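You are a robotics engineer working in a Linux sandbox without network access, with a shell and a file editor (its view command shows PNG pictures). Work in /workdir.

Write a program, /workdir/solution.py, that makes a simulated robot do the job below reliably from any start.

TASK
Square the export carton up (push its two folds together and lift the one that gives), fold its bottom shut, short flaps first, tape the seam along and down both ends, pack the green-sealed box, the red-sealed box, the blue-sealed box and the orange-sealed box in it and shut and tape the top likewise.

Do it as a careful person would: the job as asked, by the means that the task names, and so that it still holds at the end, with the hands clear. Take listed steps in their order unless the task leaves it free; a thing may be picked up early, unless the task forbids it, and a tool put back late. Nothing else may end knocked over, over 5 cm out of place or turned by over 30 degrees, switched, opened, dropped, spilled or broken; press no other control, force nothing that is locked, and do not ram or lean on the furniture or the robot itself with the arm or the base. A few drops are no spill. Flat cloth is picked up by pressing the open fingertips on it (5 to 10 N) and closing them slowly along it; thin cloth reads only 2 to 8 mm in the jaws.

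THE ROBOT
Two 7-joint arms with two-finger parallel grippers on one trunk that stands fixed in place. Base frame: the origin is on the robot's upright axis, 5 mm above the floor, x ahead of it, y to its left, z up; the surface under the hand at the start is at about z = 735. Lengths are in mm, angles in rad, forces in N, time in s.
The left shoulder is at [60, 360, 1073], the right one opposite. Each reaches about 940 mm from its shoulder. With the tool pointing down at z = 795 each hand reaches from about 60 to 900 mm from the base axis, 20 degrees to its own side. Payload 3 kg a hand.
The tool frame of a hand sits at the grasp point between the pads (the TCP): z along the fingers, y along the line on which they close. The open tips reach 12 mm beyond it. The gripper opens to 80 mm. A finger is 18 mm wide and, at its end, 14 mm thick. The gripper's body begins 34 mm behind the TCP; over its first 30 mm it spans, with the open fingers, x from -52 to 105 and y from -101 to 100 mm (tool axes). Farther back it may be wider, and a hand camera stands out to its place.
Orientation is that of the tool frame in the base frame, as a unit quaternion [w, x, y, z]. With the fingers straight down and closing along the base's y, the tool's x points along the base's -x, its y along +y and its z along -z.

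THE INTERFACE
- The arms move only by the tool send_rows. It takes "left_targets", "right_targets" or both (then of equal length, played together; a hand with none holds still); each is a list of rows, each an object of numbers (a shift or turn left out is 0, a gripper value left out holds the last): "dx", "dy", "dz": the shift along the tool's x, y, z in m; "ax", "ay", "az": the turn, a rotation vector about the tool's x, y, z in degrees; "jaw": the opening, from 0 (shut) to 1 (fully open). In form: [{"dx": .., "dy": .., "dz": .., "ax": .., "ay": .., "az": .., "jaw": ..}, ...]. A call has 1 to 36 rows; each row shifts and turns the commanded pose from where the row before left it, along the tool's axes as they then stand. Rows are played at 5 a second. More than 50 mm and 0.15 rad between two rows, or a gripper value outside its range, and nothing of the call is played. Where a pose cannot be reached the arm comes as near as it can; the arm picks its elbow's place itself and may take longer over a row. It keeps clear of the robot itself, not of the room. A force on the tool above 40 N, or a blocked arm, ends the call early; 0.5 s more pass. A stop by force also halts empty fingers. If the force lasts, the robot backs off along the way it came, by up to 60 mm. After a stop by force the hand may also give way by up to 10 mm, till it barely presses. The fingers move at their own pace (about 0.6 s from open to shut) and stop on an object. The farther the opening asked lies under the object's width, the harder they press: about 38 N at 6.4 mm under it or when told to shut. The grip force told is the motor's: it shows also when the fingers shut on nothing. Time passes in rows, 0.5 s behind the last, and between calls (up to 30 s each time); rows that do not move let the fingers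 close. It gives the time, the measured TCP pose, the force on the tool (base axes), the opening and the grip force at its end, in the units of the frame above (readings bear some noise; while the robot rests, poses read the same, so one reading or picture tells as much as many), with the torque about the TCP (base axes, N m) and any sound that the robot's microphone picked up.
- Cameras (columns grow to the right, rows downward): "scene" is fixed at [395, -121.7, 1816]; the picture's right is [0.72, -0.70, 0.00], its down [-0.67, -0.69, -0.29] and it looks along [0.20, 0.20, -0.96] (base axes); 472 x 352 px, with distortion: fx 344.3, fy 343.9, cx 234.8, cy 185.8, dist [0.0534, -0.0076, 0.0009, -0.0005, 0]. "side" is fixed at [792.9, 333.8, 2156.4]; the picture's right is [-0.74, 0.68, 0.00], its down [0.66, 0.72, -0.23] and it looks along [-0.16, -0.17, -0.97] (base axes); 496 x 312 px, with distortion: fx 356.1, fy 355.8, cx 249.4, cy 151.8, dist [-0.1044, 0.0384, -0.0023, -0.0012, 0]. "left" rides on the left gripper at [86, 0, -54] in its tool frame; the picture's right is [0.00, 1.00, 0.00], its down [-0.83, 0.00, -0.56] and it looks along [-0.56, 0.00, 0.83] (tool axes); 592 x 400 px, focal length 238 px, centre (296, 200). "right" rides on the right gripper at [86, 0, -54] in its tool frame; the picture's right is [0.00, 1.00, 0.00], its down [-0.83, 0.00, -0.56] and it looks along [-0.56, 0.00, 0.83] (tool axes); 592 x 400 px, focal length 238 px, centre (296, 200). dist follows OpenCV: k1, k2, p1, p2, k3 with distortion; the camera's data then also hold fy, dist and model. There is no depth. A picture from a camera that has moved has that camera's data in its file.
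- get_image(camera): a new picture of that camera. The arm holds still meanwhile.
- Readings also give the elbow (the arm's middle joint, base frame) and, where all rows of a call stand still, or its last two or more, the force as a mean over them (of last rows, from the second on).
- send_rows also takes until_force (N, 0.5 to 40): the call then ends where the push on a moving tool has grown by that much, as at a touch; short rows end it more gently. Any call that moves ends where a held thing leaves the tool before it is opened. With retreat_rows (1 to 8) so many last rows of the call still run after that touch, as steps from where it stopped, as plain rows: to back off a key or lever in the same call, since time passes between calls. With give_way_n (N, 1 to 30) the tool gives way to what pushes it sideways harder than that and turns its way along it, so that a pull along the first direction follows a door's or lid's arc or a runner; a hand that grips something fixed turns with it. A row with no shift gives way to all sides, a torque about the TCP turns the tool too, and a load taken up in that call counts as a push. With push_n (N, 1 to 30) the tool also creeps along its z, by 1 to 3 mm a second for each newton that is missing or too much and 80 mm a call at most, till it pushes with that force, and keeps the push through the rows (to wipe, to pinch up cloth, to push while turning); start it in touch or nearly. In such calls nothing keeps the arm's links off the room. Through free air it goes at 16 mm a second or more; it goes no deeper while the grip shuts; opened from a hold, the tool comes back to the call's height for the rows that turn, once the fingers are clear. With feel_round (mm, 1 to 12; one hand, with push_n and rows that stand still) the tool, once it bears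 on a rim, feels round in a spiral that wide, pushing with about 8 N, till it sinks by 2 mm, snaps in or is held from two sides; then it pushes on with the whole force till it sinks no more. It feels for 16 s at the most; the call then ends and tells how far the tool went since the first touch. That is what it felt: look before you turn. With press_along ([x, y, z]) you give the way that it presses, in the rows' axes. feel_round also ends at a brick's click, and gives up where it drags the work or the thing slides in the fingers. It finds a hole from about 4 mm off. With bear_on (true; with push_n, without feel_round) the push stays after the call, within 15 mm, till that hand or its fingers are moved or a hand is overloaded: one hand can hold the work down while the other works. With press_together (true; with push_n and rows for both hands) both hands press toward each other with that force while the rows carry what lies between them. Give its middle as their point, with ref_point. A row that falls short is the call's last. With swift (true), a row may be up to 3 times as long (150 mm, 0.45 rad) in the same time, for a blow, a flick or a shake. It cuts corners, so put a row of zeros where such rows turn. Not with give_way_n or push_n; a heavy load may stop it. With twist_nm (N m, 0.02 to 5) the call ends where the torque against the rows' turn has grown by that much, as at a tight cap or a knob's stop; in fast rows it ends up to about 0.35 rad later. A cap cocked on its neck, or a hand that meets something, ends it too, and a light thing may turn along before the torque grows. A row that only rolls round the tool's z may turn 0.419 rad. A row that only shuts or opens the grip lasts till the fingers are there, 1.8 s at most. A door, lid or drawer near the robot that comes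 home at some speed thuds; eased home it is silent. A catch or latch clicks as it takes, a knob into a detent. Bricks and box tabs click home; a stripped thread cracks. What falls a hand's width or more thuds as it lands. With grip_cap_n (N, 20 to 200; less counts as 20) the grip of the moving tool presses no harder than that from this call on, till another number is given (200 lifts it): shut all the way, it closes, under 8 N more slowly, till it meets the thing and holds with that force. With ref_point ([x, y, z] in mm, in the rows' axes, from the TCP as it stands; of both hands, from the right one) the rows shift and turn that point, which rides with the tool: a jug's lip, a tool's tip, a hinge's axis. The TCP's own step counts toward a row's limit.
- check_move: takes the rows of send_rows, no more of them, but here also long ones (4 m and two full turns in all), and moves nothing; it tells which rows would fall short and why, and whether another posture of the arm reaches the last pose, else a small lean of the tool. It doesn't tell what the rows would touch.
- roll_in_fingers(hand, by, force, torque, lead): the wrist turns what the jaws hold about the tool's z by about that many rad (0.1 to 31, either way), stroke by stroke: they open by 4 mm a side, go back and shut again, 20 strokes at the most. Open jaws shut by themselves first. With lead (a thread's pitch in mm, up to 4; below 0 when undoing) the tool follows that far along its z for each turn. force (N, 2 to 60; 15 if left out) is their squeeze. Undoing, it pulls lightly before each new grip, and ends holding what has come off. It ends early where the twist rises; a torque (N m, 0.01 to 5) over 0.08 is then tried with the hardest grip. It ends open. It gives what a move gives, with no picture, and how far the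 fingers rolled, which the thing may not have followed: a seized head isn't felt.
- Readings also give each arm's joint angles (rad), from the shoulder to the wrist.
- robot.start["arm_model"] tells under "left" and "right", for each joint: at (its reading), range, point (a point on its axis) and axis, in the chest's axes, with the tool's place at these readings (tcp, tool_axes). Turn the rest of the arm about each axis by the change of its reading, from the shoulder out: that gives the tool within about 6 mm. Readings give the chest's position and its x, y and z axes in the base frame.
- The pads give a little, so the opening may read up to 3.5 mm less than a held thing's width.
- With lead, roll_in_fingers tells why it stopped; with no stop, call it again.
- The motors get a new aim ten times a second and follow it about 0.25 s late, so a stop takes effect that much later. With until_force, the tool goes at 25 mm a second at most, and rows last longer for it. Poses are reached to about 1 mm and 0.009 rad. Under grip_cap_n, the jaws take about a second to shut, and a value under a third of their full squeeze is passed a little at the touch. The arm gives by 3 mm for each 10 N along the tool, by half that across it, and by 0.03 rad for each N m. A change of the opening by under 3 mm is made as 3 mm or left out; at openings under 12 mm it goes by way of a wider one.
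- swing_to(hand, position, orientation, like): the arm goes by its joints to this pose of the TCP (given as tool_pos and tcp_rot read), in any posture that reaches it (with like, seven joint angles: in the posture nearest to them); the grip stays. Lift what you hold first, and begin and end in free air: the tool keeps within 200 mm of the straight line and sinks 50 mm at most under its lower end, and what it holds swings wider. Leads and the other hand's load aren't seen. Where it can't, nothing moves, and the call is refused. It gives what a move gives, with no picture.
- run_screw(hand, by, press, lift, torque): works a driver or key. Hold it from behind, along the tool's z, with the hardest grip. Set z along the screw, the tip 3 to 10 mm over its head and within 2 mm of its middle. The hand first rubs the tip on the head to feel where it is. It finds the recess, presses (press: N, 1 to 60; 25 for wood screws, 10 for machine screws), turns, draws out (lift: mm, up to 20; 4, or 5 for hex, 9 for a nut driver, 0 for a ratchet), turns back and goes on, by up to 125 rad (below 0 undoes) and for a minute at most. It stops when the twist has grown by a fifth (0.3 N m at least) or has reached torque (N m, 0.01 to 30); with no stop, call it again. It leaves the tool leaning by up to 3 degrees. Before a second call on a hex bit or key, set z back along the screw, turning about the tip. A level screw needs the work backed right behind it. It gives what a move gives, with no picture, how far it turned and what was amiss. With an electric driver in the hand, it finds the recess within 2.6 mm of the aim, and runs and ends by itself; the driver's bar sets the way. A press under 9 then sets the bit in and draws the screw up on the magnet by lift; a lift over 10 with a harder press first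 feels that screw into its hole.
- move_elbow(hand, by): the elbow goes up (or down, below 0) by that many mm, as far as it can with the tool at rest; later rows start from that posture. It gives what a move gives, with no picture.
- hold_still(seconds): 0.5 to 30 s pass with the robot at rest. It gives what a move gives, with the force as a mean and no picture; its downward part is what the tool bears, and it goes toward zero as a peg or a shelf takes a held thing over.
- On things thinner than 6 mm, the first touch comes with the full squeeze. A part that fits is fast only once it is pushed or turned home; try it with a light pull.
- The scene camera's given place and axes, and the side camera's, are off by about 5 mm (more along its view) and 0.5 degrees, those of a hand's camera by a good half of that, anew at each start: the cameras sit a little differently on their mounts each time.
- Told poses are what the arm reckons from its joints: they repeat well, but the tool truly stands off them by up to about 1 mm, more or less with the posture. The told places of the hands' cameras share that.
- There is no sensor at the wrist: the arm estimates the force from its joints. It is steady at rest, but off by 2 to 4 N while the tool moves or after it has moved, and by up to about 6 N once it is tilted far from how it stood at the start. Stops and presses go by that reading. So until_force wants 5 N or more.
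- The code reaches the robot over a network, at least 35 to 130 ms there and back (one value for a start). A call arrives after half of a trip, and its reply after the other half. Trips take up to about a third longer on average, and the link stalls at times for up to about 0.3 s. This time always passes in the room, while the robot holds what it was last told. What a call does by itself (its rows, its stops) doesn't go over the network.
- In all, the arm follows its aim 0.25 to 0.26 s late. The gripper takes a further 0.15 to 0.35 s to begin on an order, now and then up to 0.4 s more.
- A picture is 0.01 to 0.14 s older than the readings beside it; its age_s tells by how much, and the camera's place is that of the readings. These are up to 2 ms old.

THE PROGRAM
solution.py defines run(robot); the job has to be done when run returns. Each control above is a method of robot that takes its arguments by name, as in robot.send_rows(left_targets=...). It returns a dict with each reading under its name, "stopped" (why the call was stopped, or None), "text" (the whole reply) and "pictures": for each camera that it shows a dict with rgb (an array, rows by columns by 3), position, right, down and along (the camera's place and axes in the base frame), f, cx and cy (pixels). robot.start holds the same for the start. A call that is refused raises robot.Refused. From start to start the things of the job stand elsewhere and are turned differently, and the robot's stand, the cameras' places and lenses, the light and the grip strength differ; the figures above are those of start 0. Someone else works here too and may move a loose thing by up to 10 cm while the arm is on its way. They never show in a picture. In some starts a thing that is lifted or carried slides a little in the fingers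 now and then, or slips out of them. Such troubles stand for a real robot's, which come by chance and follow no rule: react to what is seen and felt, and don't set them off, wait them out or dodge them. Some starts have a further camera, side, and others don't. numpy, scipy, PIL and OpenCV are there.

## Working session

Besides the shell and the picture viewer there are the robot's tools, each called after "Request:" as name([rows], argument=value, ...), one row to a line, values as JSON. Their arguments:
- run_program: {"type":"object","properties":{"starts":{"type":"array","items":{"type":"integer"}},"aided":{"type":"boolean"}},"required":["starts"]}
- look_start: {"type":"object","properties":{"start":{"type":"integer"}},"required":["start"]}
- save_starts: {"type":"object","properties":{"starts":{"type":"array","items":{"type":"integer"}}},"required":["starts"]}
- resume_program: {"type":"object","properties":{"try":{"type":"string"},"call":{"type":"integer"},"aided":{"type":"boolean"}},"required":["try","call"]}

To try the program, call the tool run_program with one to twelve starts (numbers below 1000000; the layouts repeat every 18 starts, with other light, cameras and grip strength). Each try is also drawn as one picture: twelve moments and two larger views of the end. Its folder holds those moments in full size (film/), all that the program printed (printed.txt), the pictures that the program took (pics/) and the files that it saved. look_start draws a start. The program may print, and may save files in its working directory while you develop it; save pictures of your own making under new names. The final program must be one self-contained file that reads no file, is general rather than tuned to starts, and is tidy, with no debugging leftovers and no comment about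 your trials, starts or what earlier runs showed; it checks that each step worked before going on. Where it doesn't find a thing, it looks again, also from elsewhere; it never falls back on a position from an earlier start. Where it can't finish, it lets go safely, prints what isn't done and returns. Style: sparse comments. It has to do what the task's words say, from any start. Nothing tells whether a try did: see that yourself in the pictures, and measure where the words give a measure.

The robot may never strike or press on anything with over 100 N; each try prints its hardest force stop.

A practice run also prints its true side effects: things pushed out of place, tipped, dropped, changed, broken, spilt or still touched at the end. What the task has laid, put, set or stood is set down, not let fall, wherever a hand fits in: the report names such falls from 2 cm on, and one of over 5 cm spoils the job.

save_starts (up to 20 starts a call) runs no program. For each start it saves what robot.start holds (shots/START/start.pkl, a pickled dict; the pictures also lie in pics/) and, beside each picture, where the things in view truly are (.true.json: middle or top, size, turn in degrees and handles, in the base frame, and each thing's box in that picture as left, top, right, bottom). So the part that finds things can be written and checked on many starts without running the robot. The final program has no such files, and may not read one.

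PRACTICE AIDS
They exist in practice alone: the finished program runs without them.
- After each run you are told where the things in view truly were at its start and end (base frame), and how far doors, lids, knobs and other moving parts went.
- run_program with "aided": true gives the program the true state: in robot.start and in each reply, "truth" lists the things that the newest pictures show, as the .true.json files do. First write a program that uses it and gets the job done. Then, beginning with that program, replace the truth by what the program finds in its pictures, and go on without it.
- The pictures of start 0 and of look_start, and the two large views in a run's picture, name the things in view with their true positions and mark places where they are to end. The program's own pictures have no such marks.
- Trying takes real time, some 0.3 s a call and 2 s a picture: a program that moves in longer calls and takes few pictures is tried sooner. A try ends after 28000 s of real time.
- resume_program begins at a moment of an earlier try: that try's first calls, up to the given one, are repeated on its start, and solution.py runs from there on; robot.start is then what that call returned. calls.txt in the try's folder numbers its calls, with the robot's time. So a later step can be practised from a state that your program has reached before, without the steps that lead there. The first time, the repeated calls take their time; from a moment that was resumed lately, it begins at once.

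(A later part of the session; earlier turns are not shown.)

```bash
cd /workdir && wc -l src/*.py && cat src/a_base.py src/b_move.py
```

```text
   80 src/a_base.py
  211 src/b_move.py
  164 src/c_see.py
   91 src/d_find.py
  100 src/e_poses.py
  137 src/f_room.py
  602 src/g_job.py
    9 src/h_run.py
  132 src/z_dev.py
 1526 total
"""Erect a flat carton, tape its bottom, pack four sealed boxes in it and tape its top.

Lengths are in mm and angles in degrees. A pose is (position, rotation matrix[, jaw opening]).
"""
import contextlib
import functools
import itertools
import re

import cv2
import numpy as np
from scipy import ndimage
from scipy.spatial.transform import Rotation

X, Y, Z = np.eye(3)
FLAT = np.array([1.0, 1.0, 0.0])
SIDES = {"left": 1, "right": -1}
SEALS = ("green", "red", "blue", "orange")

LENGTH, WIDTH, HEIGHT, FLAP, BOARD = 209.5, 149.5, 151.0, 75.0, 3.5
HALF_FLAT, FLAT_TOP = (LENGTH + WIDTH) / 2, 13.1
BOX_TOP = 130.0
TIP, PALM = 12.0, 34.0
CAMERA, CAMERA_VIEW = np.array([86.0, 0.0, -54.0]), np.array([-0.56, 0.0, 0.83])
RIM_OVER, RIM_UPRIGHT = FLAP + HEIGHT, HEIGHT + 1.2
GUN_WRIST = -190.0
GUN_HUB, GUN_GRIP, GUN_ROLLER = np.array([[37.0, 9.8, 53.4], [-40.0, -17.5, 29.0], [141.5, -50.5, 29.0]])


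class Trouble(Exception):
    """A step did not work."""


def require(condition, otherwise):
    if not condition:
        raise Trouble(otherwise)


def vec(*values):
    return np.array(values, float)


def unit(v):
    return v / np.linalg.norm(v)


def sin(angle):
    return np.sin(np.radians(angle))


def cos(angle):
    return np.cos(np.radians(angle))


def heading(v):
    return np.degrees(np.arctan2(v[1], v[0]))


def wrap(angle, period=360):
    return (angle + period / 2) % period - period / 2


def rot(axis, angle):
    return Rotation.from_rotvec(axis * np.radians(angle)).as_matrix()


def frame(z, x):
    z = unit(z)
    x = unit(x - z * (z @ x))
    return np.c_[x, np.cross(z, x), z]


def grid(*axes):
    return np.array(list(itertools.product(*axes)), float)


def raised(pose, by):
    return (pose[0] + Z * by,) + tuple(pose[1:])


# ---------------------------------------------------------------- moving

class Site:
    """A frame that stands on the table."""

    def __init__(self, x=0.0, y=0.0, turn=0.0, z=0.0):
        self.origin, self.axes = vec(x, y, z), rot(Z, turn)

    def world(self, points):
        return self.origin + points @ self.axes.T

    def local(self, points):
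        return (points - self.origin) @ self.axes

    def pose(self, pose):
        return (self.world(pose[0]), self.axes @ pose[1]) + tuple(pose[2:])


class ArmModel:
    def __init__(self, start, hand):
        model, chest = start["arm_model"][hand], vec(*start["chest position"])
        self.rest, self.limits = vec(*model["at"]), np.array(model["range"]).T
        self.points, self.axes = np.array(model["point"]) + chest, np.array([unit(vec(*a)) for a in model["axis"]])
        self.tool, self.tool_axes = vec(*model["tcp"]) + chest, np.array(model["tool_axes"]).T
        self.roll_sign = np.sign(self.axes[6] @ self.tool_axes[:, 2])

    def forward(self, joints):
        turn, shift, points, axes = np.eye(3), np.zeros(3), [], []
        steps = Rotation.from_rotvec(self.axes * (joints - self.rest)[:, None]).as_matrix()
        for point, axis, step in zip(self.points, self.axes, steps):
            points.append(turn @ point + shift)
            axes.append(turn @ axis)
            shift, turn = shift + turn @ (point - step @ point), turn @ step
        return turn @ self.tool + shift, turn @ self.tool_axes, np.array(points), np.array(axes)

    def posture(self, pose, wrist=None):
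        """Joint angles for the pose, and the degrees left to the nearest limit (below 0: no reach).

        The elbow is up, unless the last joint's angle is given.
        """
        bearing = heading(pose[0] - 200 * pose[1][:, 2] - self.points[0]) * self.axes[0, 2]
        if wrist is None:
            joints, free = np.radians(vec(bearing, 0, 0, 115, 0, 60, 0)), np.arange(7) != 2
            level = self.forward(joints)[1].T @ pose[1]
            joints[6] = self.roll_sign * np.arctan2(level[1, 0] - level[0, 1], level[0, 0] + level[1, 1])
        else:
            joints, free = np.radians(vec(bearing, 30, 0, 125, 0, 5, wrist)), np.arange(7) != 6
        for _ in range(25):
            tool, turn, points, axes = self.forward(joints)
            miss = np.r_[(pose[0] - tool) / 300, Rotation.from_matrix(pose[1] @ turn.T).as_rotvec()]
            slopes = np.r_[np.cross(axes, tool - points).T / 300, axes.T] * free
            step = slopes.T @ np.linalg.solve(slopes @ slopes.T + 1e-3 * np.eye(6), miss)
            joints += step / max(1, abs(step).max() / 0.4)
            if abs(miss).max() < 1e-3:
                break
        middle = self.limits[:, 6].mean()
        joints[6] = middle + wrap(joints[6] - middle, 2 * np.pi)
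        spare = np.degrees(np.r_[joints - self.limits[0], self.limits[1] - joints, joints[3] - 0.6].min())
        return joints, spare if abs(miss).max() < 0.005 else -20 - 100 * abs(miss).max()

    def forearm(self, pose):
        """Points about 45 mm under the skin of the forearm, which bulges towards the robot's middle."""
        _, _, points, axes = self.forward(self.posture(pose)[0])
        back, bulge = unit(points[3] - points[5]), -np.sign(self.points[0, 1]) * axes[5]
        return points[5] + np.array([(0, 0), (0, 80), (100, 70), (220, 0)]) @ (back, bulge)

    def lifted(self, pose, height):
        """The pose at no less than this height, drawn in towards the shoulder as far as the arm's length demands."""
        place = np.maximum(pose[0], (-np.inf, -np.inf, height))
        arm = place - 210 * pose[1][:, 2] - self.points[0]
        excess = np.linalg.norm(arm) - 760 if place[2] > pose[0][2] else 0
        return place - 1.2 * max(excess, 0) * unit(arm * FLAT), pose[1]


class Slipped(Trouble):
    """A held thing left the fingers."""


class Hands:
    def __init__(self, robot):
        self.robot, self.reply = robot, robot.start
        self.models = {hand: ArmModel(robot.start, hand) for hand in SIDES}
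        self.aim = {hand: self.pose(hand) for hand in SIDES}
        self.loaded = set()
        self.heard = ""

    def read(self, hand, name):
        return np.array(self.reply[f"{hand}_{name}"], float)

    def pose(self, hand):
        return self.read(hand, "tool_pos"), Rotation.from_quat(np.roll(self.read(hand, "tcp_rot"), -1)).as_matrix()

    def jaw(self, hand):
        return float(self.read(hand, "gripper_width"))

    def wait(self, seconds):
        self.reply = self.robot.hold_still(seconds=seconds)

    def paths(self, ways, step, turn):
        """Cut the hands' waypoints into equally many short steps; rolls go the way the wrist allows."""
        paths = {hand: [self.aim[hand]] for hand in ways}
        wrists = {hand: model.roll_sign * (self.read(hand, "joint angles")[6] - model.limits[:, 6].mean())
                  for hand, model in self.models.items()}
        for i in range(max(map(len, ways.values()))):
            legs, count = {}, 1
            for hand, way in ways.items():
                start, goal = paths[hand][-1], way[min(i, len(way) - 1)]
                change = start[1].T @ goal[1]
                lean = np.cross(Z, change[:, 2])
                lean *= np.arctan2(np.linalg.norm(lean), change[2, 2]) / (np.linalg.norm(lean) + 1e-12)
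                roll = (Rotation.from_rotvec(-lean) * Rotation.from_matrix(change)).as_rotvec()[2]
                if abs(roll) > 0.6 and abs(wrists[hand] + roll) > np.pi:
                    roll -= 2 * np.pi * np.sign(roll)
                wrists[hand] += roll
                legs[hand] = start, goal, lean, roll
                count = max(count, np.linalg.norm(goal[0] - start[0]) / step,
                            np.degrees(np.linalg.norm(lean + roll * Z)) / turn)
            for hand, (start, goal, lean, roll) in legs.items():
                for part in np.linspace(0, 1, int(np.ceil(count - 1e-6)) + 1)[1:]:
                    change = Rotation.from_rotvec(lean * part) * Rotation.from_rotvec(Z * roll * part)
                    paths[hand].append((start[0] + (goal[0] - start[0]) * part, start[1] @ change.as_matrix()) + goal[2:])
        return {hand: path[1:] for hand, path in paths.items()}

    def rows(self, hand, path):
        rows = []
        for before, pose in zip([self.aim[hand]] + path, path):
            shift = (pose[0] - before[0]) @ before[1] / 1000
            turn = np.degrees(Rotation.from_matrix(before[1].T @ pose[1]).as_rotvec())
            values = np.r_[shift, turn, np.clip(pose[2:], 0, 80) / 80].tolist()
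            rows.append(dict(zip(("dx", "dy", "dz", "ax", "ay", "az", "jaw"), values)))
        return rows

    def move(self, site=Site(), left=None, right=None, step=35, turn=7, **options):
        """Go through poses given in the site's frame. Tells whether an awaited touch ended the move."""
        ways = {hand: [site.pose(pose) for pose in (way if isinstance(way, list) else [way])]
                for hand, way in zip(SIDES, (left, right)) if way is not None}
        paths = self.paths(ways, step, turn)
        done, total, may_go_on = 0, max(map(len, paths.values())), step <= 10 and "until_force" not in options
        while done < total:
            parts = {hand: path[done:done + 36] for hand, path in paths.items()}
            targets = {f"{hand}_targets": self.rows(hand, part) for hand, part in parts.items()}
            self.reply = self.robot.send_rows(**targets, **options)
            self.heard += self.reply["text"].partition("heard:")[2].split("\n")[0]
            stop = self.reply["stopped"]
            self.aim.update({hand: self.pose(hand) if stop else part[-1][:2] for hand, part in parts.items()})
            if not stop:
                self.check_arrival(paths)
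                done += 36
            elif "left the tool" in stop:
                if any(f"({hand} hand)" in stop for hand in self.loaded):
                    raise Slipped(stop)
                done += int(re.search(r"\d+", stop).group())
            elif "until_force" in options and "as was asked" in stop:
                return True
            elif "passed its limit" in stop and may_go_on:
                done, may_go_on = done + int(re.search(r"\d+", stop).group()), False
            else:
                self.aim = {hand: self.pose(hand) for hand in SIDES}
                raise Trouble(stop)
        return False

    def check_arrival(self, hands):
        for hand in hands:
            give = 8 + 0.6 * np.linalg.norm(self.read(hand, "force"))
            if np.linalg.norm(self.pose(hand)[0] - self.aim[hand][0]) > give:
                raise Trouble(f"the {hand} hand fell short of its pose")

    def swing(self, hand, pose, wrist=None):
        """Go through free air by the joints, so that the elbow ends where it should."""
        joints = self.models[hand].posture(pose, wrist)[0]
        if abs(joints - self.read(hand, "joint angles")).max() > 0.2:
            with contextlib.suppress(self.robot.Refused):
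                self.reply = self.robot.swing_to(hand=hand, position=pose[0].tolist(), like=joints.tolist(),
                                                 orientation=np.roll(Rotation.from_matrix(pose[1]).as_quat(), 1).tolist())
                stop = self.reply["stopped"]
                self.aim[hand] = self.pose(hand) if stop else pose[:2]
                return require(not stop, stop)
        return self.move(**{hand: pose[:2]})

    def rise(self, height, hands=SIDES, **pace):
        ways = {hand: [raised(self.aim[hand], min(50, height - self.aim[hand][0][2])),
                       self.models[hand].lifted(self.aim[hand], height)]
                for hand in hands if self.aim[hand][0][2] < height - 5}
        if ways:
            self.move(**ways, **pace)

    def travel(self, site, height, **goals):
        """Rise to a height over the table, go across and come down to the goals."""
        def room_for(hand):
            return min(np.linalg.norm(goals[hand][0] - pose[0]) for other, pose in self.aim.items() if other != hand)

        goals, height = {hand: site.pose(goal) for hand, goal in goals.items()}, site.origin[2] + height
        self.rise(height, goals)
        for hand in sorted(goals, key=room_for, reverse=True):
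            self.swing(hand, self.models[hand].lifted(goals[hand], height))
        self.move(**goals)

    def grip(self, hand, force, jaw=0):
        self.move(**{hand: self.aim[hand] + (jaw,)}, grip_cap_n=force)
        self.loaded.add(hand)
        return self.jaw(hand)

    def release(self, hand, jaw):
        self.loaded.discard(hand)
        self.move(**{hand: [self.aim[hand] + (jaw,)] * 4})


def both(pose_for):
    return {hand: pose_for(side) for hand, side in SIDES.items()}
```

```bash
cd /workdir && cat src/g_job.py
```

```text
# ---------------------------------------------------------------- the job

def flap_folds(bottom=(0, 0), top=(0, 0)):
    """Folds of all flaps from those of each end's long and short ones."""
    return vec(*bottom, *bottom, *top, *top)


class Job:
    def __init__(self, robot):
        self.hands = Hands(robot)
        self.eyes = {hand: Eye() for hand in SIDES}
        self.table = 738.0
        self.tries = 0
        self.lie, self.carton, self.folds = "flat", None, flap_folds()
        self.gun, self.gun_home, self.boxes = None, None, {}
        self.gun_seat, self.gun_slide = np.zeros((2, 2))
        self.survey, self.room, self.work = [], None, None

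    @property
    def bench(self):
        return Site(z=self.table)

    @property
    def site(self):
        return Site(*self.carton[:3], self.table)

    @property
    def rim(self):
        return RIM_UPRIGHT if self.lie == "upright" else RIM_OVER

    def move(self, **ways):
        return self.hands.move(self.site, **ways)

    def shots(self, *hands):
        return [Shot(self.hands.robot.get_image(camera=hand)["pictures"][hand], self.eyes[hand],
                     self.hands.pose(hand) + (self.hands.jaw(hand),)) for hand in hands or SIDES]

    def overview(self, *hands):
        """Go to where the cameras see the whole table; to another such place at each new try."""
        shift = (vec(0, 0, 0), vec(-60, 50, -30), vec(40, -60, -20))[self.tries % 3]
        goals = {hand: (vec(505, 100 + 200 * SIDES[hand], 400) + shift, leaning(-X, -14), 80) for hand in hands or SIDES}
        self.hands.travel(self.bench, 370, **goals)

    def park_right(self):
        self.hands.travel(self.bench, 370, right=(vec(520, -360, 370), leaning(-X, 0), 80))

    def stations(self):
        self.hands.travel(self.site, self.rim + 130,
                          **both(lambda side: station(rot(Z, 15 * (self.tries % 2)) @ Y * side, self.rim)))

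    def see_carton(self, *hands):
        """Measure the carton afresh and tell how far it has moved."""
        shots, model, flat = self.shots(*hands), carton_model(self.lie, self.table), self.lie == "flat"
        guess = np.r_[self.carton[:4], 0, self.folds]
        spread = np.r_[20, 20, 8, 4, 0, np.where((self.folds == 0) | (self.folds == 90), 0 if flat else 2.5, 10)]
        state, match = fit(shots, "brown", model, guess, spread)
        if match < 0.7:
            turns = range(-84, 85, 6) if flat else range(-36, 37, 6)
            anew = fit(shots, "brown", model, search(shots, "brown", model, guess, 130, turns, 10), spread)
            state, match = anew if anew[1] > match else (state, match)
        require(match > (0.6 if flat else 0.3), f"the carton does not look as it should (match {match:.2f})")
        moved = np.linalg.norm((state - self.carton)[:3] * vec(1, 1, 3))
        if len(shots) > 1 or moved > 12:
            self.carton = state
        return moved

    @staticmethod
    def close_in(go, see):
        """Approach a thing until it is still where it was last seen."""
        for _ in range(4):
            go()
            if see() < 15:
                return
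        raise Trouble("a thing keeps moving")

    def inspect(self):
        self.close_in(self.stations, self.see_carton)

    def squeeze(self):
        return (self.hands.read("left", "force") - self.hands.read("right", "force")) @ self.site.axes / 2

    def feel_down(self, hand, depth, force=8):
        return self.hands.move(**{hand: raised(self.hands.aim[hand], -depth)}, step=2, until_force=force)

    # finding the things

    def find_carton(self):
        self.overview()
        shots, model = self.shots(), carton_model("flat", self.table)
        spread = np.r_[30, 30, 10, 0, 10, np.zeros(8)]
        guess = search(shots, "brown", model, np.r_[580, 130, 0, 2.1, 0, self.folds], 340, range(-220, -40, 6))
        state, match = fit(shots, "brown", model, guess, spread)
        require(match > 0.35, "no flat carton is in view")
        state[2] = max(state[2] - vec(0, 180), key=lambda turn: slot_depth(shots, vec(*state[:2], turn, self.table + state[4])))
        middle = (vec(*state[:2], 0) + vec(520, 80, 0)) / 2
        for bearing, aside, lean in ((130, 70, -8), (70, 10, 0)):
            self.hands.move(self.bench, **both(
                lambda side: viewing(middle + side * aside * Y, rot(Z, side * bearing) @ X, lean, 400)))
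            shots += self.shots()
        state = self.calibrate(shots, state, spread)
        self.carton, self.survey = state, shots
        self.press_on_carton(dragging_hands(None, state, state))
        self.table = self.hands.pose("left")[0][2] - TIP - FLAT_TOP
        self.overview("left")
        self.calibrate(shots, state, spread * (np.arange(13) < 3))

    def calibrate(self, shots, guess, spread):
        eyes = list(self.eyes.values())
        state, match = fit(shots, "brown", carton_model("flat", self.table), guess, spread, eyes)
        require(match > 0.85, "the views of the flat carton disagree")
        for eye, mount in zip(eyes, state[13:].reshape(2, 6)):
            eye.mount = mount
        self.table += state[4]
        return np.r_[state[:4], 0, self.folds]

    def see_gun(self, reach=130):
        def model(state):
            return Site(*state, self.table).world(gun_faces())

        shots = self.shots("left")
        guess = vec(660, 490, 0) if self.gun is None else self.gun
        state, match = fit(shots, "red", model, search(shots, "red", model, guess, reach, range(-48, 49, 8), 8), (9, 9, 5))
        require(match > 0.45, "the tape gun is not in view")
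        self.gun = state
        self.survey += shots
        return np.linalg.norm((state - guess) * vec(1, 1, 3))

    def over_gun(self):
        self.hands.travel(self.bench, 330, left=viewing(vec(*self.gun[:2], 30) - 35 * Y, rot(Z, 55) @ X, -20, 290))

    def find_gun(self):
        self.hands.travel(self.bench, 370, left=viewing(vec(620 + 60 * self.tries, 370, 0), -X, -8, 500))
        self.see_gun(280)
        self.close_in(self.over_gun, self.see_gun)
        self.gun_home = self.gun
        self.overview("left")

    def view_from_above(self, hand, point):
        out = unit((self.hands.models[hand].points[0] - point) * FLAT)
        views = [viewing(self.bench.local(point), out, lean, 290 + 30 * self.tries) for lean in range(-15, 31, 5)]
        view = max(views, key=lambda pose: min(self.spare(hand, [self.bench.pose(pose)]), 10))
        self.hands.travel(self.bench, 330, **{hand: view})

    def spare(self, hand, poses):
        return min(self.hands.models[hand].posture(pose)[1] for pose in poses)

    def find_boxes(self):
        self.overview("right")
        shots = self.shots("right")
        near, _, score = max((find_box(shots, seal, vec(650, -150, self.table + BOX_TOP), 350) for seal in SEALS),
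                             key=lambda found: found[2])
        require(score > 0.3, "no sealed box is in view")
        self.view_from_above("right", near)
        shots = self.shots("right")
        for seal in SEALS:
            self.see_box(shots, seal, near, 260)
        self.survey += shots
        self.overview("right")

    def see_box(self, shots, seal, near, reach):
        top, turn, score = find_box(shots, seal, near, reach)
        require(score > 0.35, f"the {seal}-sealed box is not in view")
        self.boxes[seal] = fit_box(shots[0], top, turn)
        return np.linalg.norm(top - near)

    def map_room(self):
        tops, turns = zip(*self.boxes.values())
        stand = Site(*np.mean(tops, axis=0)[:2], turns[1], self.table)
        self.room = Room(self.survey, self.table, carton_model("flat", self.table)(self.carton),
                         Site(*self.gun, self.table), stand)
        self.work = work_place(self.room, self.hands.models)

    # squaring the carton up

    def press_on_carton(self, tips):
        hover = {hand: raised(tip, 170) for hand, tip in tips.items()}
        hover.setdefault("right", viewing(0 * Z, rot(Z, -120 - self.carton[2]) @ X, 15, 560))
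        self.close_in(lambda: self.hands.travel(self.site, 200, **hover), self.see_carton)
        self.move(**{hand: raised(tip, 35) for hand, tip in tips.items()}, step=20)
        for hand in tips:
            require(self.feel_down(hand, 50), "the fingertip did not meet the carton")

    def make_room(self):
        """Slide the flat carton to where both hands fit beside its folds."""
        for _ in range(6):
            self.overview()
            self.see_carton()
            here = self.carton[:3]
            goal = opening_place(self.room, self.hands.models, here)
            if (goal == here).all():
                return
            via = slide_via(self.room, here, goal)
            goal = goal if np.linalg.norm(via - here) < 35 else via
            tips = dragging_hands(self.room, here, goal)
            self.press_on_carton(tips)
            if np.linalg.norm(self.carton[:3] - here) < 15:
                held = {hand: (self.site.local(self.hands.aim[hand][0]) - 4 * Z, tip[1]) for hand, tip in tips.items()}
                way = [Site(*place, self.table) for place in np.linspace(self.carton[:3], goal + unit(goal - here) * 3, 6)]
                self.carton[:3] += 0.75 * (goal - here)
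                self.hands.move(**{hand: [site.pose(pose) for site in way] for hand, pose in held.items()}, step=8, turn=2)
        raise Trouble("the flat carton would not slide clear")

    def open_carton(self):
        """Push the folds together, lift the one that gives and pinch it."""
        near, far = -HALF_FLAT * X, HALF_FLAT * X
        self.close_in(lambda: self.hands.travel(self.site, 220, left=pusher(near + vec(90, 0, 220), 20),
                                                right=lifter(far + vec(0, 0, 220), 12, 60)), self.see_carton)

        def hinged(corner, press):
            rising = far + (BOARD + WIDTH * sin(corner)) * Z
            sliding = far - (LENGTH + WIDTH * cos(corner)) * X
            return (pusher(sliding + press * X, np.interp(corner, (20, 70), (5, 43))),
                    lifter(rising - press * unit(rising - sliding - 2 * Z), 12, 60))

        def tilted(corner, rise, jaw, press=1):
            span = LENGTH * slope(rise) + WIDTH * slope(rise + corner)
            rising, lean = far + (6 + span[2]) * Z, 25 + rise / 4.5
            hook = lifter(rising - 24 * slope(90 - lean) + 2 * X, lean, jaw)
            return (pusher(far + (press - span[0]) * X, min(43, 8 + rise)),
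                    astride(rising, corner, rise, lean, jaw) if rise > 20 else hook)

        def follow(pairs, **pace):
            self.move(**dict(zip(SIDES, map(list, zip(*pairs)))), **pace)

        self.move(left=[pusher(near + vec(-10, 0, 80), 5), pusher(near + vec(-5, 0, 25), 5)],
                  right=[lifter(far + vec(10, 0, 90), 12, 60), lifter(far + vec(10, 0, 55), 12, 60)], step=20)
        self.move(left=pusher(near + vec(-4, 0, 1), 5), step=5)
        if self.carton[3] < 9:
            self.move(right=lifter(far + vec(4, 0, 8), 12, 60), step=6)
            self.move(left=pusher(near + vec(17, 0, -1), 5), right=lifter(far + vec(-17, 0, 10), 12, 60), step=2)
            follow([hinged(corner, np.interp(corner, (8, 22, 45, 60), (17, 12, 6, 4)))
                    for corner in (4, 8, 14, 22, 32, 45, 60)], step=5, turn=3)
            follow([hinged(*stage) for stage in ((45, 3), (30, 3), (20, 3), (18, -10))], step=6)
        self.move(right=[lifter(far + vec(8, 0, 25), 18, 58), lifter(far + vec(-6, 0, 14), 25, 56)], step=5)
        self.move(left=hinged(10, 16)[0], step=3)
        follow([tilted(22, 0, 50, 12)], step=5)
        require(self.squeeze() @ X < -4, "the fold slipped off the finger")
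        follow([tilted(*stage) for stage in ((30, 8, 45, 4), (34, 18, 40), (34, 28, 34), (32, 40, 28))], step=7)
        backing = self.site.local(self.hands.aim["left"][0])
        follow([((backing - 2 * i * X, leaning(X, -43)), tilted(32, 40, 28)[1][:2] + (0,)) for i in range(6)],
               grip_cap_n=20)
        self.hands.loaded.add("right")
        require(5 < self.hands.jaw("right") < 14, "the carton's fold is not in the fingers")
        self.move(left=pusher(vec(-150, 0, 100), 20), right=lifter(vec(60, 0, 380), 0, 0), step=15)

    def square_up(self):
        """Stand the opened sleeve on one fold and press the other down past square, so that it stays square."""
        self.make_room()
        self.open_carton()
        place = squaring_place(self.room, self.hands.models, self.work)
        spot, hands = Site(*place, self.table), self.hands
        aside = self.site.pose(pusher(vec(-200, 0, 360), 0))
        hands.move(left=[aside, (vec(600, max(aside[0][1], 380), aside[0][2]), aside[1])])
        hands.move(spot, right=[lifter(380 * Z, 0, 0), lifter(350 * Z, 0, 0)], step=20)
        require(self.feel_down("right", 50, 6) and hands.jaw("right") > 5, "the sleeve did not come down on its fold")
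        hands.release("right", 34)

        def diamond(corner):
            span = LENGTH * X + WIDTH * slope(corner)
            top, rise = np.linalg.norm(span) * Z, 90 - np.degrees(np.arctan2(span[2], span[0]))
            if corner < 75:
                return top - PALM * Z, lifter(top, 0, 0)[1], 14 + 100 * sin(corner / 2) / cos(corner / 2)
            return astride(top - Z, corner, rise, (90 - rise - corner / 2) * 0.6, np.interp(corner, (80, 120), (76, 30)))

        hands.move(spot, right=[diamond(corner) for corner in (25, 35, 45, 55, 65)], step=2)
        hands.move(spot, right=[diamond(corner) for corner in (80, 90, 100, 110, 120, 135)], step=5)
        hands.wait(12)
        hands.move(spot, right=[astride(vec(-WIDTH, 0, BOARD) + LENGTH * slope(180 - corner), corner, 180 - corner, -10, 30)
                                for corner in (125, 110, 95, 85)], step=8)
        self.lie = "lying"
        self.carton = np.r_[spot.world(-WIDTH / 2 * X)[:2], place[2], 91, 0, self.folds]

    def stand_up(self):
        """Tip the sleeve onto its top flaps by one bottom flap and turn it to the place of work."""
        hands, edge = self.hands, 149 * Y
        self.overview("right")
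        self.see_carton()
        require(abs(self.carton[3] - 90) < 12, "the sleeve did not stay square")
        hands.travel(self.site, 370, right=viewing(vec(0, 30, 110), rot(Z, 20) @ Y, 5, 430))
        hands.travel(self.site, 340, left=raised(tipping(edge - 60 * Y, 0), 130)[:1] + (leaning(X, 0), 40))
        hands.swing("left", self.site.pose(raised(tipping(edge - 50 * Y, 0), 90)))
        self.close_in(lambda: self.move(left=tipping(edge - 50 * Y, 0)), lambda: self.see_carton("right"))
        edge = edge - LENGTH / 2 * cos(self.carton[3]) * X
        self.move(left=tipping(edge, 0), step=10)
        require(2 < hands.grip("left", 20) < 6, "the flap is not in the fingers")
        self.park_right()
        pivot = self.site.local(vec(*self.work[:2], self.table)) - 106 * Y
        self.move(left=[tipping(edge + (pivot - edge + 15 * Z) * part, 36 * part) for part in np.linspace(0, 1, 8)],
< truncated lines 289-317 >
...00), pose, pressing[hand]] for hand, pose in near.items()}, step=8)
            way = [Site(*place, self.table) for place in np.linspace(self.carton[:3], self.work, 6)]
            self.hands.move(**{hand: [site.pose(pose) for site in way] for hand, pose in pressing.items()}, step=5, turn=2)
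            self.carton[:3] = self.work
            self.move(**{hand: [pose, raised(pose, 100)] for hand, pose in near.items()}, step=12)
        raise Trouble("the carton would not slide back")

    def spread_long_flaps(self):
        """Crease the long flaps outward, out of the way of the short ones and of the hands."""
        self.inspect()
        rim = self.rim
        self.move(**both(lambda side: [raised(in_long_flap(rim, side, -30), 60), raised(in_long_flap(rim, side, 0, 10), 50),
                                       in_long_flap(rim, side, 0, 10)]), step=20)
        self.set_folds(-50, 0)
        self.move(**both(lambda side: [in_long_flap(rim, side, fold) for fold in range(-30, -91, -15)]), step=5)
        self.hands.wait(3)
        self.move(**both(lambda side: [in_long_flap(rim, side, fold) for fold in (-60, -30)]), step=10)
        self.check_flaps("spread flaps")

    def fold_short_flaps(self):
        """Over an empty carton they are creased well past level; over the boxes there is no room for that."""
        self.bring_to_work()
        rim, empty = self.rim, self.lie == "over"
        folds = np.linspace(25, 150 if empty else 106, 9)
        self.move(**both(lambda side: [station(rot(Z, 45) @ Y * side, rim - 20), raised(on_short_flap(rim, side, 0, 15), 60),
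                                       on_short_flap(rim, side, 0, 15)]), step=20)
        self.set_folds(-50, 85 if empty else 60)
        self.move(**both(lambda side: [on_short_flap(rim, side, fold) for fold in folds]), step=5)
        self.hands.wait(28)
        self.move(**both(lambda side: [on_short_flap(rim, side, fold) for fold in folds[-2:1:-2]]
                         + [raised(on_short_flap(rim, side, 0), 60), station(rot(Z, 45) @ Y * side, rim - 20)]), step=12)
        self.check_flaps("short flaps")

    def fold_long_flaps(self):
        self.bring_to_work()
        rim = self.rim
        above = both(lambda side: raised(on_long_flap(rim, side, -58, 15), 80))
        beside = both(lambda side: on_long_flap(rim, side, -58, 15))
        rising = both(lambda side: [on_long_flap(rim, side, fold) for fold in (-40, -20, 0, 20, 40, 55)])
        if self.lie == "over":
            self.move(**above)
            self.move(**beside, step=20)
            self.move(**rising, step=5)
        else:
            # The left hand keeps the short flaps down until the first long one covers them.
            high, low, down = (holding_down(vec(0, 40, rim + height), 90, 20) for height in (90, 45, -2))
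            self.move(left=[high, low], right=[above["right"], beside["right"]], step=20)
            self.move(left=down, step=5)
            self.move(right=rising["right"], step=5)
            self.move(left=[high, above["left"], beside["left"]], step=15)
            self.move(left=rising["left"], step=5)
        self.set_folds(50, 80)
        self.move(**both(lambda side: [on_long_flap(rim, side, fold) for fold in (70, 90)]), step=5)
        self.hands.wait(25)
        self.move(**both(lambda side: [on_long_flap(rim, side, fold) for fold in (60, 30)]), step=10)
        self.check_flaps("long flaps")

    # taping

    def roller(self, x, z, steep, y=0):
        return rolling(vec(x, y, self.rim + BOARD + z), steep, on_gun(*self.gun_slide))

    def gun_aloft(self):
        return Site(self.gun[0] - 60, self.gun[1] - 90, 30, self.table).pose(raised(on_gun(), 280))

    def hover_over_gun(self, droop=0):
        self.hands.swing("left", Site(*self.gun, self.table).pose(raised(on_gun(droop), 100)), GUN_WRIST)

    def see_gun_slide(self):
        """How far the gun has drooped and slid in the fingers."""
        place, turn = self.hands.pose("left")
        *slide, match = find_gun_slide(self.shots("left")[0], lambda p: place + (p - GUN_GRIP) @ on_gun()[1] @ turn.T)
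        return vec(*slide) if match > 0.6 else vec(50, 0)

    def take_gun(self):
        hands = self.hands
        self.close_in(self.over_gun, self.see_gun)
        self.close_in(self.hover_over_gun, self.see_gun)
        rest = Site(*self.gun, self.table)
        hands.move(rest, left=raised(on_gun(), 55) + (50,), step=10)
        hands.move(rest, left=on_gun(), step=10)
        require(abs(hands.grip("left", 200) - 22) < 3, "the gun's handle is not in the fingers")
        self.gun_seat = self.see_gun_slide()
        hands.move(rest, left=raised(on_gun(), 100), step=10)
        self.check_gun()

    def check_gun(self):
        self.gun_slide = self.see_gun_slide() - self.gun_seat
        if abs(self.gun_slide).max() > 15:
            self.put_gun_back()
            raise Trouble("the gun slid too far in the fingers")

    def put_gun_back(self):
        hands, home = self.hands, Site(*self.gun_home, self.table)
        if "left" not in hands.loaded:
            self.close_in(self.over_gun, self.see_gun)
            if np.linalg.norm((self.gun - self.gun_home) * vec(1, 1, 2)) < 30:
                return
            self.take_gun()
        self.gun = self.gun_home
        if np.linalg.norm(home.local(hands.aim["left"][0])) > 180:
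            hands.swing("left", self.gun_aloft())
        self.hover_over_gun(np.clip(self.see_gun_slide()[0] - 15, 0, 20))
        hands.move(home, left=raised(on_gun(), -1), step=5, until_force=20)
        hands.release("left", 50)
        hands.move(home, left=raised(on_gun(), 100), step=20)
        hands.swing("left", self.gun_aloft())

    def lay_tape(self):
        """Roll the tape up the near end, along the seam and down the far end, then draw the gun off to cut it."""
        hands = self.hands

        def holder(x, y, z):
            return holding_down(vec(x, y, self.rim + BOARD + z), *((-90, 45) if y else (-45, 30)))

        def loads():
            """The push on the roller: along the seam, from the twist on the hand, and upward."""
            return vec(hands.read("left", "torque") @ self.site.axes[:, 1] / -0.165, hands.read("left", "force")[2])

        def roll(*track):
            self.move(left=[self.roller(*place) for place in track], step=3, turn=2)
            return loads() - free

        def roll_pressing(track, way, push, gain):
            """Follow the track (x, z, steep), bending it one way to keep up the push. Gives the last place."""
            before, shift = len(hands.heard), 0 * X
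            for place in track:
                shift[way] += np.clip(gain * (roll(place + shift)[way] - push), -4, 4)
            sounds.append(hands.heard[before:])
            return track[-1] + shift

        def get_ready():
            hands.swing("left", self.site.pose(self.roller(-135, 60, 90, 125)))
            self.move(right=station(-Y, self.rim))

        self.close_in(get_ready, lambda: self.see_carton("right"))
        self.check_gun()
        self.move(right=holder(40, 0, 80))
        self.move(right=holder(40, 0, -6), step=8)
        self.move(left=[self.roller(-135, 20, 90, 110), self.roller(-132, -20, 92, 60), self.roller(-128, -70, 97)], step=15)
        free, sounds, hands.heard = loads(), [], ""
        x = roll_pressing([(-114, z, 99) for z in (-70, -68, -40, -8)], 0, -5.2, 1.2)[0]
        roll((x, 1, 99), (x + 2, 7, 98), (x + 6, 11, 97))
        z = roll_pressing([(x, 10, 88 - (x + 65) / 5) for x in (-100, -98, -94, -82, -65)], 1, 8, 0.3)[1]
        self.move(right=[holder(40, 0, 40), holder(0, -62, 25)], step=15)
        self.move(right=holder(0, -62, -6), step=5)
        x, z, _ = roll_pressing(np.linspace((-55, z, 86), (100, z - 2.5, 42), 8), 1, 7.5, 0.3)
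        x, z = x + 8, z - 1
        while z > -8 and x < 135:
            x, z = (x + 2.5, z) if roll((x, z, 42))[1] > 4.5 else (x + 1.2, z - 3.5)
        roll_pressing([(x, z, 41) for z in (-11, -15, -30, -50, -75)], 0, 5.2, 1.2)
        whole = all("rip" in heard for heard in sounds) and "snap" not in hands.heard
        self.move(left=self.roller(160, -70, 50), step=5)
        self.move(left=[self.roller(160, -20, 58, 120), self.roller(0, 60, 90, 125)],
                  right=[holder(0, -62, 20), station(-Y, self.rim)], step=15)
        return whole

    def tape(self):
        self.bring_to_work()
        self.take_gun()
        self.hands.swing("left", self.gun_aloft())
        whole = self.lay_tape()
        self.put_gun_back()
        self.set_folds(90, 90)
        self.check_flaps("taped flaps")
        self.hands.travel(self.site, self.rim + 130, **both(lambda side: station(rot(Z, 70) @ Y * side, self.rim - 30)))
        self.see_carton()
        print("whole", whole)

    # turning over and packing

    def turn_over(self):
        hands = self.hands
        self.bring_to_work()
        low, high = 101 * Z, 128 * Z

        def holds(middle, roll, gap):
            return both(lambda side: squeezing(side, middle, roll, gap))

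        for hand, pose in holds(high + 170 * Z, 0, 50).items():
            hands.swing(hand, self.site.pose(pose))
        self.move(**holds(high + 60 * Z, 0, 20), step=20)
        self.move(**holds(high, 0, 15), step=20)
        self.move(**holds(high, 0, -4.5), step=4)
        require(self.squeeze() @ Y > 6, "the carton is not between the hands")
        air = vec(15, 0, 300)
        stages = [(high + 20 * Z, 0), (air, 0)] + [(air, roll) for roll in range(6, 181, 6)] + [(low + 15 * Z, 180)]
        self.move(**both(lambda side: [squeezing(side, *stage, -4.5) for stage in stages]), step=10)
        self.move(**holds(low - Z, 180, -4.5), step=2)
        self.lie = "upright"
        self.set_folds(0, 0)
        self.move(**holds(low, 180, 15), step=4)
        self.move(**both(lambda side: [squeezing(side, low + 60 * Z, 180, 20), squeezing(side, air, 180, 50)]), step=20)
        for hand, side in SIDES.items():
            hands.swing(hand, self.site.pose(station(side * Y, self.rim + 30)))
        self.inspect()

    def plan_pick(self, seal):
        """The hand and its poses at the box, lifting it and over the carton; leant only as far as reach demands."""
        top, turn = self.boxes[seal]
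        plans = []
        for hand, end, lean in itertools.product(("right", "left"), (0, 180), (0, 8, 16, 24)):
            out, offset = rot(Z, turn + end) @ X, 10 + 0.6 * lean
            grasp = top - offset * out, leaning(out, -lean)
            clear = grasp[0] + 145 * Z - 2 * lean * out
            reach = (clear - self.hands.models[hand].points[0]) * FLAT
            aloft = clear + 105 * Z - unit(reach) * max(0, np.linalg.norm(reach) - 680 - 2 * lean)
            way = [grasp, raised(grasp, 45), (clear, grasp[1]), (aloft, grasp[1])]
            forearm = abs(self.site.local(self.hands.models[hand].forearm(grasp)))
            gap = np.linalg.norm(np.maximum(forearm - (LENGTH / 2, WIDTH / 2, RIM_OVER), 0), axis=1).min() - 45
            for out in (-X, X):
                inside = (lean / 2 - 4 - offset) * out + (BOX_TOP + 4) * Z, leaning(out, -lean)
                spare = self.spare(hand, way + [self.site.pose(raised(inside, up)) for up in (0, 246)])
                worth = min(spare, gap / 2 - 4, 12) - lean / 6 - 3 * (hand == "left") - out[0] / 4
                plans.append((worth, hand, way, inside))
        return max(plans, key=lambda plan: plan[0])[1:]

    def pack(self, seal):
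        hands, count = self.hands, SEALS.index(seal)
        hand = self.plan_pick(seal)[0]
        other = "left" if hand == "right" else "right"
        hands.travel(self.site, 340, **{other: viewing(100 * Z, rot(Z, 20 * SIDES[other]) @ Y * SIDES[other], 20, 520)})
        self.close_in(lambda: self.view_from_above(hand, self.boxes[seal][0]),
                      lambda: self.see_box(self.shots(hand), seal, self.boxes[seal][0], 130))
        chosen, way, inside = self.plan_pick(seal)
        require(chosen == hand, "the box now lies better for the other hand")
        hands.move(**{hand: [way[2] + (46,), way[1]]}, step=25)
        hands.move(**{hand: way[0]}, step=8)
        require(23 < hands.grip(hand, 20, 22) < 28, f"the {seal}-sealed box is not in the fingers")
        hands.move(**{hand: way[1]}, step=8)
        hands.move(**{hand: way[2:]}, step=20)
        self.see_carton(other)

        def at(y, z):
            return inside[0] + vec(0, y, z), inside[1]

        # Each box first shoves those before it to the wall, then backs off to leave the fingers room.
        entry, shove = (-44, 60 - 25 * count) if count else (10, 10)
        final = shove - 21 if count else entry
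        self.move(**{hand: [at(entry, 246), at(entry, 160)]}, step=25)
        self.move(**{hand: at(entry, 40)}, step=10)
        self.move(**{hand: [at(max(entry, -36), 14), at(shove, 14), at(final, 14)]}, step=5)
        self.feel_down(hand, 15)
        hands.release(hand, 29)
        self.move(**{hand: [at(final, 40), at(0, 170)]}, step=15)
        top, _, score = find_box(self.shots(hand), seal, self.site.world((BOX_TOP + 4) * Z), 70)
        require(score > 0.2, f"the {seal}-sealed box is not in the carton")

    def back_off(self):
        """Set down what is held and take both hands up."""
        hands = self.hands
        hands.aim = {hand: hands.pose(hand) for hand in SIDES}
        for hand in list(hands.loaded):
            hands.loaded.discard(hand)
            if hands.jaw(hand) > 2:
                self.feel_down(hand, hands.aim[hand][0][2] - self.table - 25)
            hands.release(hand, hands.jaw(hand) + 20)
        hands.rise(self.table + 340, step=15)

    def attempt(self, name, step):
        failures = Trouble, self.hands.robot.Refused
        for self.tries in range(4):
            try:
                step()
                return True
            except failures as trouble:
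                print(f"Trying to {name}: {trouble}")
            for _ in range(3):
                with contextlib.suppress(*failures):
                    self.back_off()
                    break
        return False

    def steps(self):
        def shut(end):
            return [(f"fold the short {end} flaps", self.fold_short_flaps),
                    (f"fold the long {end} flaps", self.fold_long_flaps), (f"tape the {end}", self.tape)]

        return [("find the carton", self.find_carton), ("find the tape gun", self.find_gun),
                ("find the boxes", self.find_boxes), ("choose a place to work", self.map_room),
                ("square the carton up", self.square_up), ("stand it bottom up", self.stand_up),
                ("spread the long bottom flaps", self.spread_long_flaps), *shut("bottom"),
                ("turn the carton over", self.turn_over), ("spread the long top flaps", self.spread_long_flaps),
                *[(f"pack the {seal}-sealed box", functools.partial(self.pack, seal)) for seal in SEALS], *shut("top")]
```

```bash
cd /workdir && sed -n 286,320p src/g_job.py && cat src/e_poses.py src/h_run.py
```

```text
        self.park_right()
        pivot = self.site.local(vec(*self.work[:2], self.table)) - 106 * Y
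        self.move(left=[tipping(edge + (pivot - edge + 15 * Z) * part, 36 * part) for part in np.linspace(0, 1, 8)],
                  step=12, turn=3)
        self.move(left=[tipping(pivot - 2 * Z, angle) for angle in (36, 45, 55, 65, 75, 85)] + [tipping(pivot, 90)],
                  step=6, turn=2)
        start = Site(*self.work[:2], self.carton[2] + 90, self.table)
        held = start.local(hands.aim["left"][0]), start.axes.T @ hands.aim["left"][1]
        way = [Site(*self.work[:2], turn, self.table) for turn in np.linspace(self.carton[2] + 90, self.work[2] + self.carton[3] - 90, 12)]
        hands.move(left=[site.pose(raised(held, 12)) for site in way] + [way[-1].pose(raised(held, 2))], step=8, turn=4)
        hands.release("left", 30)
        self.lie = "over"
        self.carton[:4] = *self.work, 90

    # flaps

    def set_folds(self, long, short):
        self.folds = flap_folds((long, short)) if self.lie == "over" else flap_folds((90, 90), (long, short))

    def check_flaps(self, what):
        self.inspect()
        require(abs(self.carton[5:] - self.folds).max() < 28, f"the {what} did not stay folded")

    def bring_to_work(self):
        """Look at the carton; if it has been moved, slide it back between fingertips on its long walls."""
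        for _ in range(3):
            self.inspect()
            if np.linalg.norm((self.carton[:3] - self.work) * vec(1, 1, 3)) < 32:
                return
            inside = self.folds.min() < 0
            near, pressing = (both(lambda side: on_long_wall(self.rim, side, inside, gap)) for gap in (12, -4))
            self.move(**{hand: [raised(pose, 100), pose, pressing[hand]] for hand, pose in near.items()}, step=8)
            way = [Site(*place, self.table) for place in np.linspace(self.carton[:3], self.work, 6)]
            self.hands.move(**{hand: [site.pose(pose) for site in way] for hand, pose in pressing.items()}, step=5, turn=2)
            self.carton[:3] = self.work
# ---------------------------------------------------------------- hand poses, each in its thing's frame

def leaning(out, lean):
    """Fingers down, with the wrist leant and the camera turned towards out."""
    return frame(-Z * cos(lean) - out * sin(lean), out)


def viewing(target, out, lean, distance):
    turn = leaning(out, lean)
    return target - turn @ (CAMERA + distance * CAMERA_VIEW), turn, 80


def slope(angle):
    return vec(cos(angle), 0, sin(angle))


def pusher(fold, lean):
    """Both open fingers against the fold that stays on the table."""
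    turn = leaning(X, -lean)
    return fold + (16 * sin(lean) + lean ** 2 / 600) * Z - turn @ vec(9, 0, TIP), turn, 80


def lifter(point, lean, jaw):
    """Jaws astride the fold that rises, the outer fingertip at the point."""
    turn = frame(-slope(90 - lean), Y)
    return point - turn @ vec(0, jaw / 2, TIP), turn, jaw


def astride(fold, corner, rise, lean, jaw):
    """One fingertip on each of the two walls that meet in the fold; the long one rises by rise."""
    short, long = -slope(corner + rise), -slope(rise)
    short_face, long_face = BOARD * slope(corner + rise - 90), BOARD * slope(rise + 90)
    depth = np.linalg.lstsq(np.c_[short, -long], jaw * slope(-lean) - short_face + long_face, rcond=None)[0][0]
    return lifter(fold + depth * short + short_face, lean, jaw)


def tipping(edge, angle):
    """Pinching the upper flap of a sleeve that lies along y and is tipped up about its far lower edge."""
    turn = rot(-X, angle)
    return edge + turn @ vec(0, -276, LENGTH + 1.5 * BOARD), turn @ frame(Y, X)


def station(out, rim):
    return out * 150 + (rim + 160) * Z, leaning(out, 12), 80


def on_flap(hinge, out, fold, radius, lean, inside=False, back=0):
    turn = leaning(out, lean)
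    face, up = out * cos(fold) + Z * sin(fold), Z * cos(fold) - out * sin(fold)
    if not inside and fold < -lean:
        return hinge + FLAP * up + BOARD * face + turn @ vec(9 + back, 0, FLAP - radius - TIP), turn, 60
    face, back = (-face, back) if inside else (face, back + BOARD)
    return hinge + radius * up + back * face + turn @ vec(9 * np.sign(face @ turn[:, 0]), 0, -TIP), turn, 60


def in_long_flap(rim, side, fold, back=0):
    return on_flap(vec(0, side * WIDTH / 2, rim), side * Y, fold, 62, np.interp(fold, (-40, 0), (20, 14)), True, back)


def on_long_flap(rim, side, fold, back=0):
    radius = np.interp(fold, (-50, 0, 30, 90), (62, 52, 54, 42))
    lean = np.interp(fold, (-15, 0, 40, 90), (0, 5, 18, 25))
    return on_flap(vec(-20 * side, side * WIDTH / 2, rim), side * Y, fold, radius, lean, back=back)


def on_short_flap(rim, side, fold, back=0):
    radius, lean = np.interp(fold, (50, 135, 165), (60, 40, 32)), np.interp(fold, (20, 100, 150), (6, 22, 12))
    return on_flap(vec(-side * LENGTH / 2, 0, rim - BOARD), -side * X, fold, radius, lean, back=back)


def on_long_wall(rim, side, inside, gap):
    return on_flap(vec(0, side * WIDTH / 2, rim), side * Y, 0, -13, 12 if inside else 20, inside, gap)[:2] + (20,)


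def holding_down(point, bearing, lean):
    turn = leaning(rot(Z, bearing) @ X, lean)
    return point - turn @ vec(9, 0, TIP), turn, 80


def squeezing(side, middle, roll, gap):
    """The left hand lies level and rolls the carton; the right one is its pivot."""
    wall = WIDTH / 2 + BOARD + gap
    if side < 0:
        turn = leaning(-Y, 45)
        return middle - wall * Y - turn @ vec(-9, 0, TIP), turn, 0
    camera, dip = rot(Y, roll) @ -Z, -6 * cos(roll)
    turn = frame(-Y * cos(dip) - camera * sin(dip), camera)
    return middle + (wall + abs(9 * sin(dip))) * Y - turn @ (TIP * Z), turn, 60


def on_gun(droop=0, slide=0):
    return GUN_GRIP - slide * X, leaning(X, -16 - droop)


def rolling(roller, steep, hold=on_gun()):
    """Holding the gun upright over the seam, its roller at the given point and its handle rising by steep."""
    gun = frame(Y, -slope(steep))
    return roller + gun @ (hold[0] - GUN_ROLLER) + 2.5 * Z, gun @ hold[1]



def run(robot):
    job = Job(robot)
    steps = job.steps()
    for done, (name, step) in enumerate(steps):
        if not job.attempt(name, step):
            print("Not done:", "; ".join(name for name, _ in steps[done:]))
            return
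    print("The carton is packed and taped.")
```

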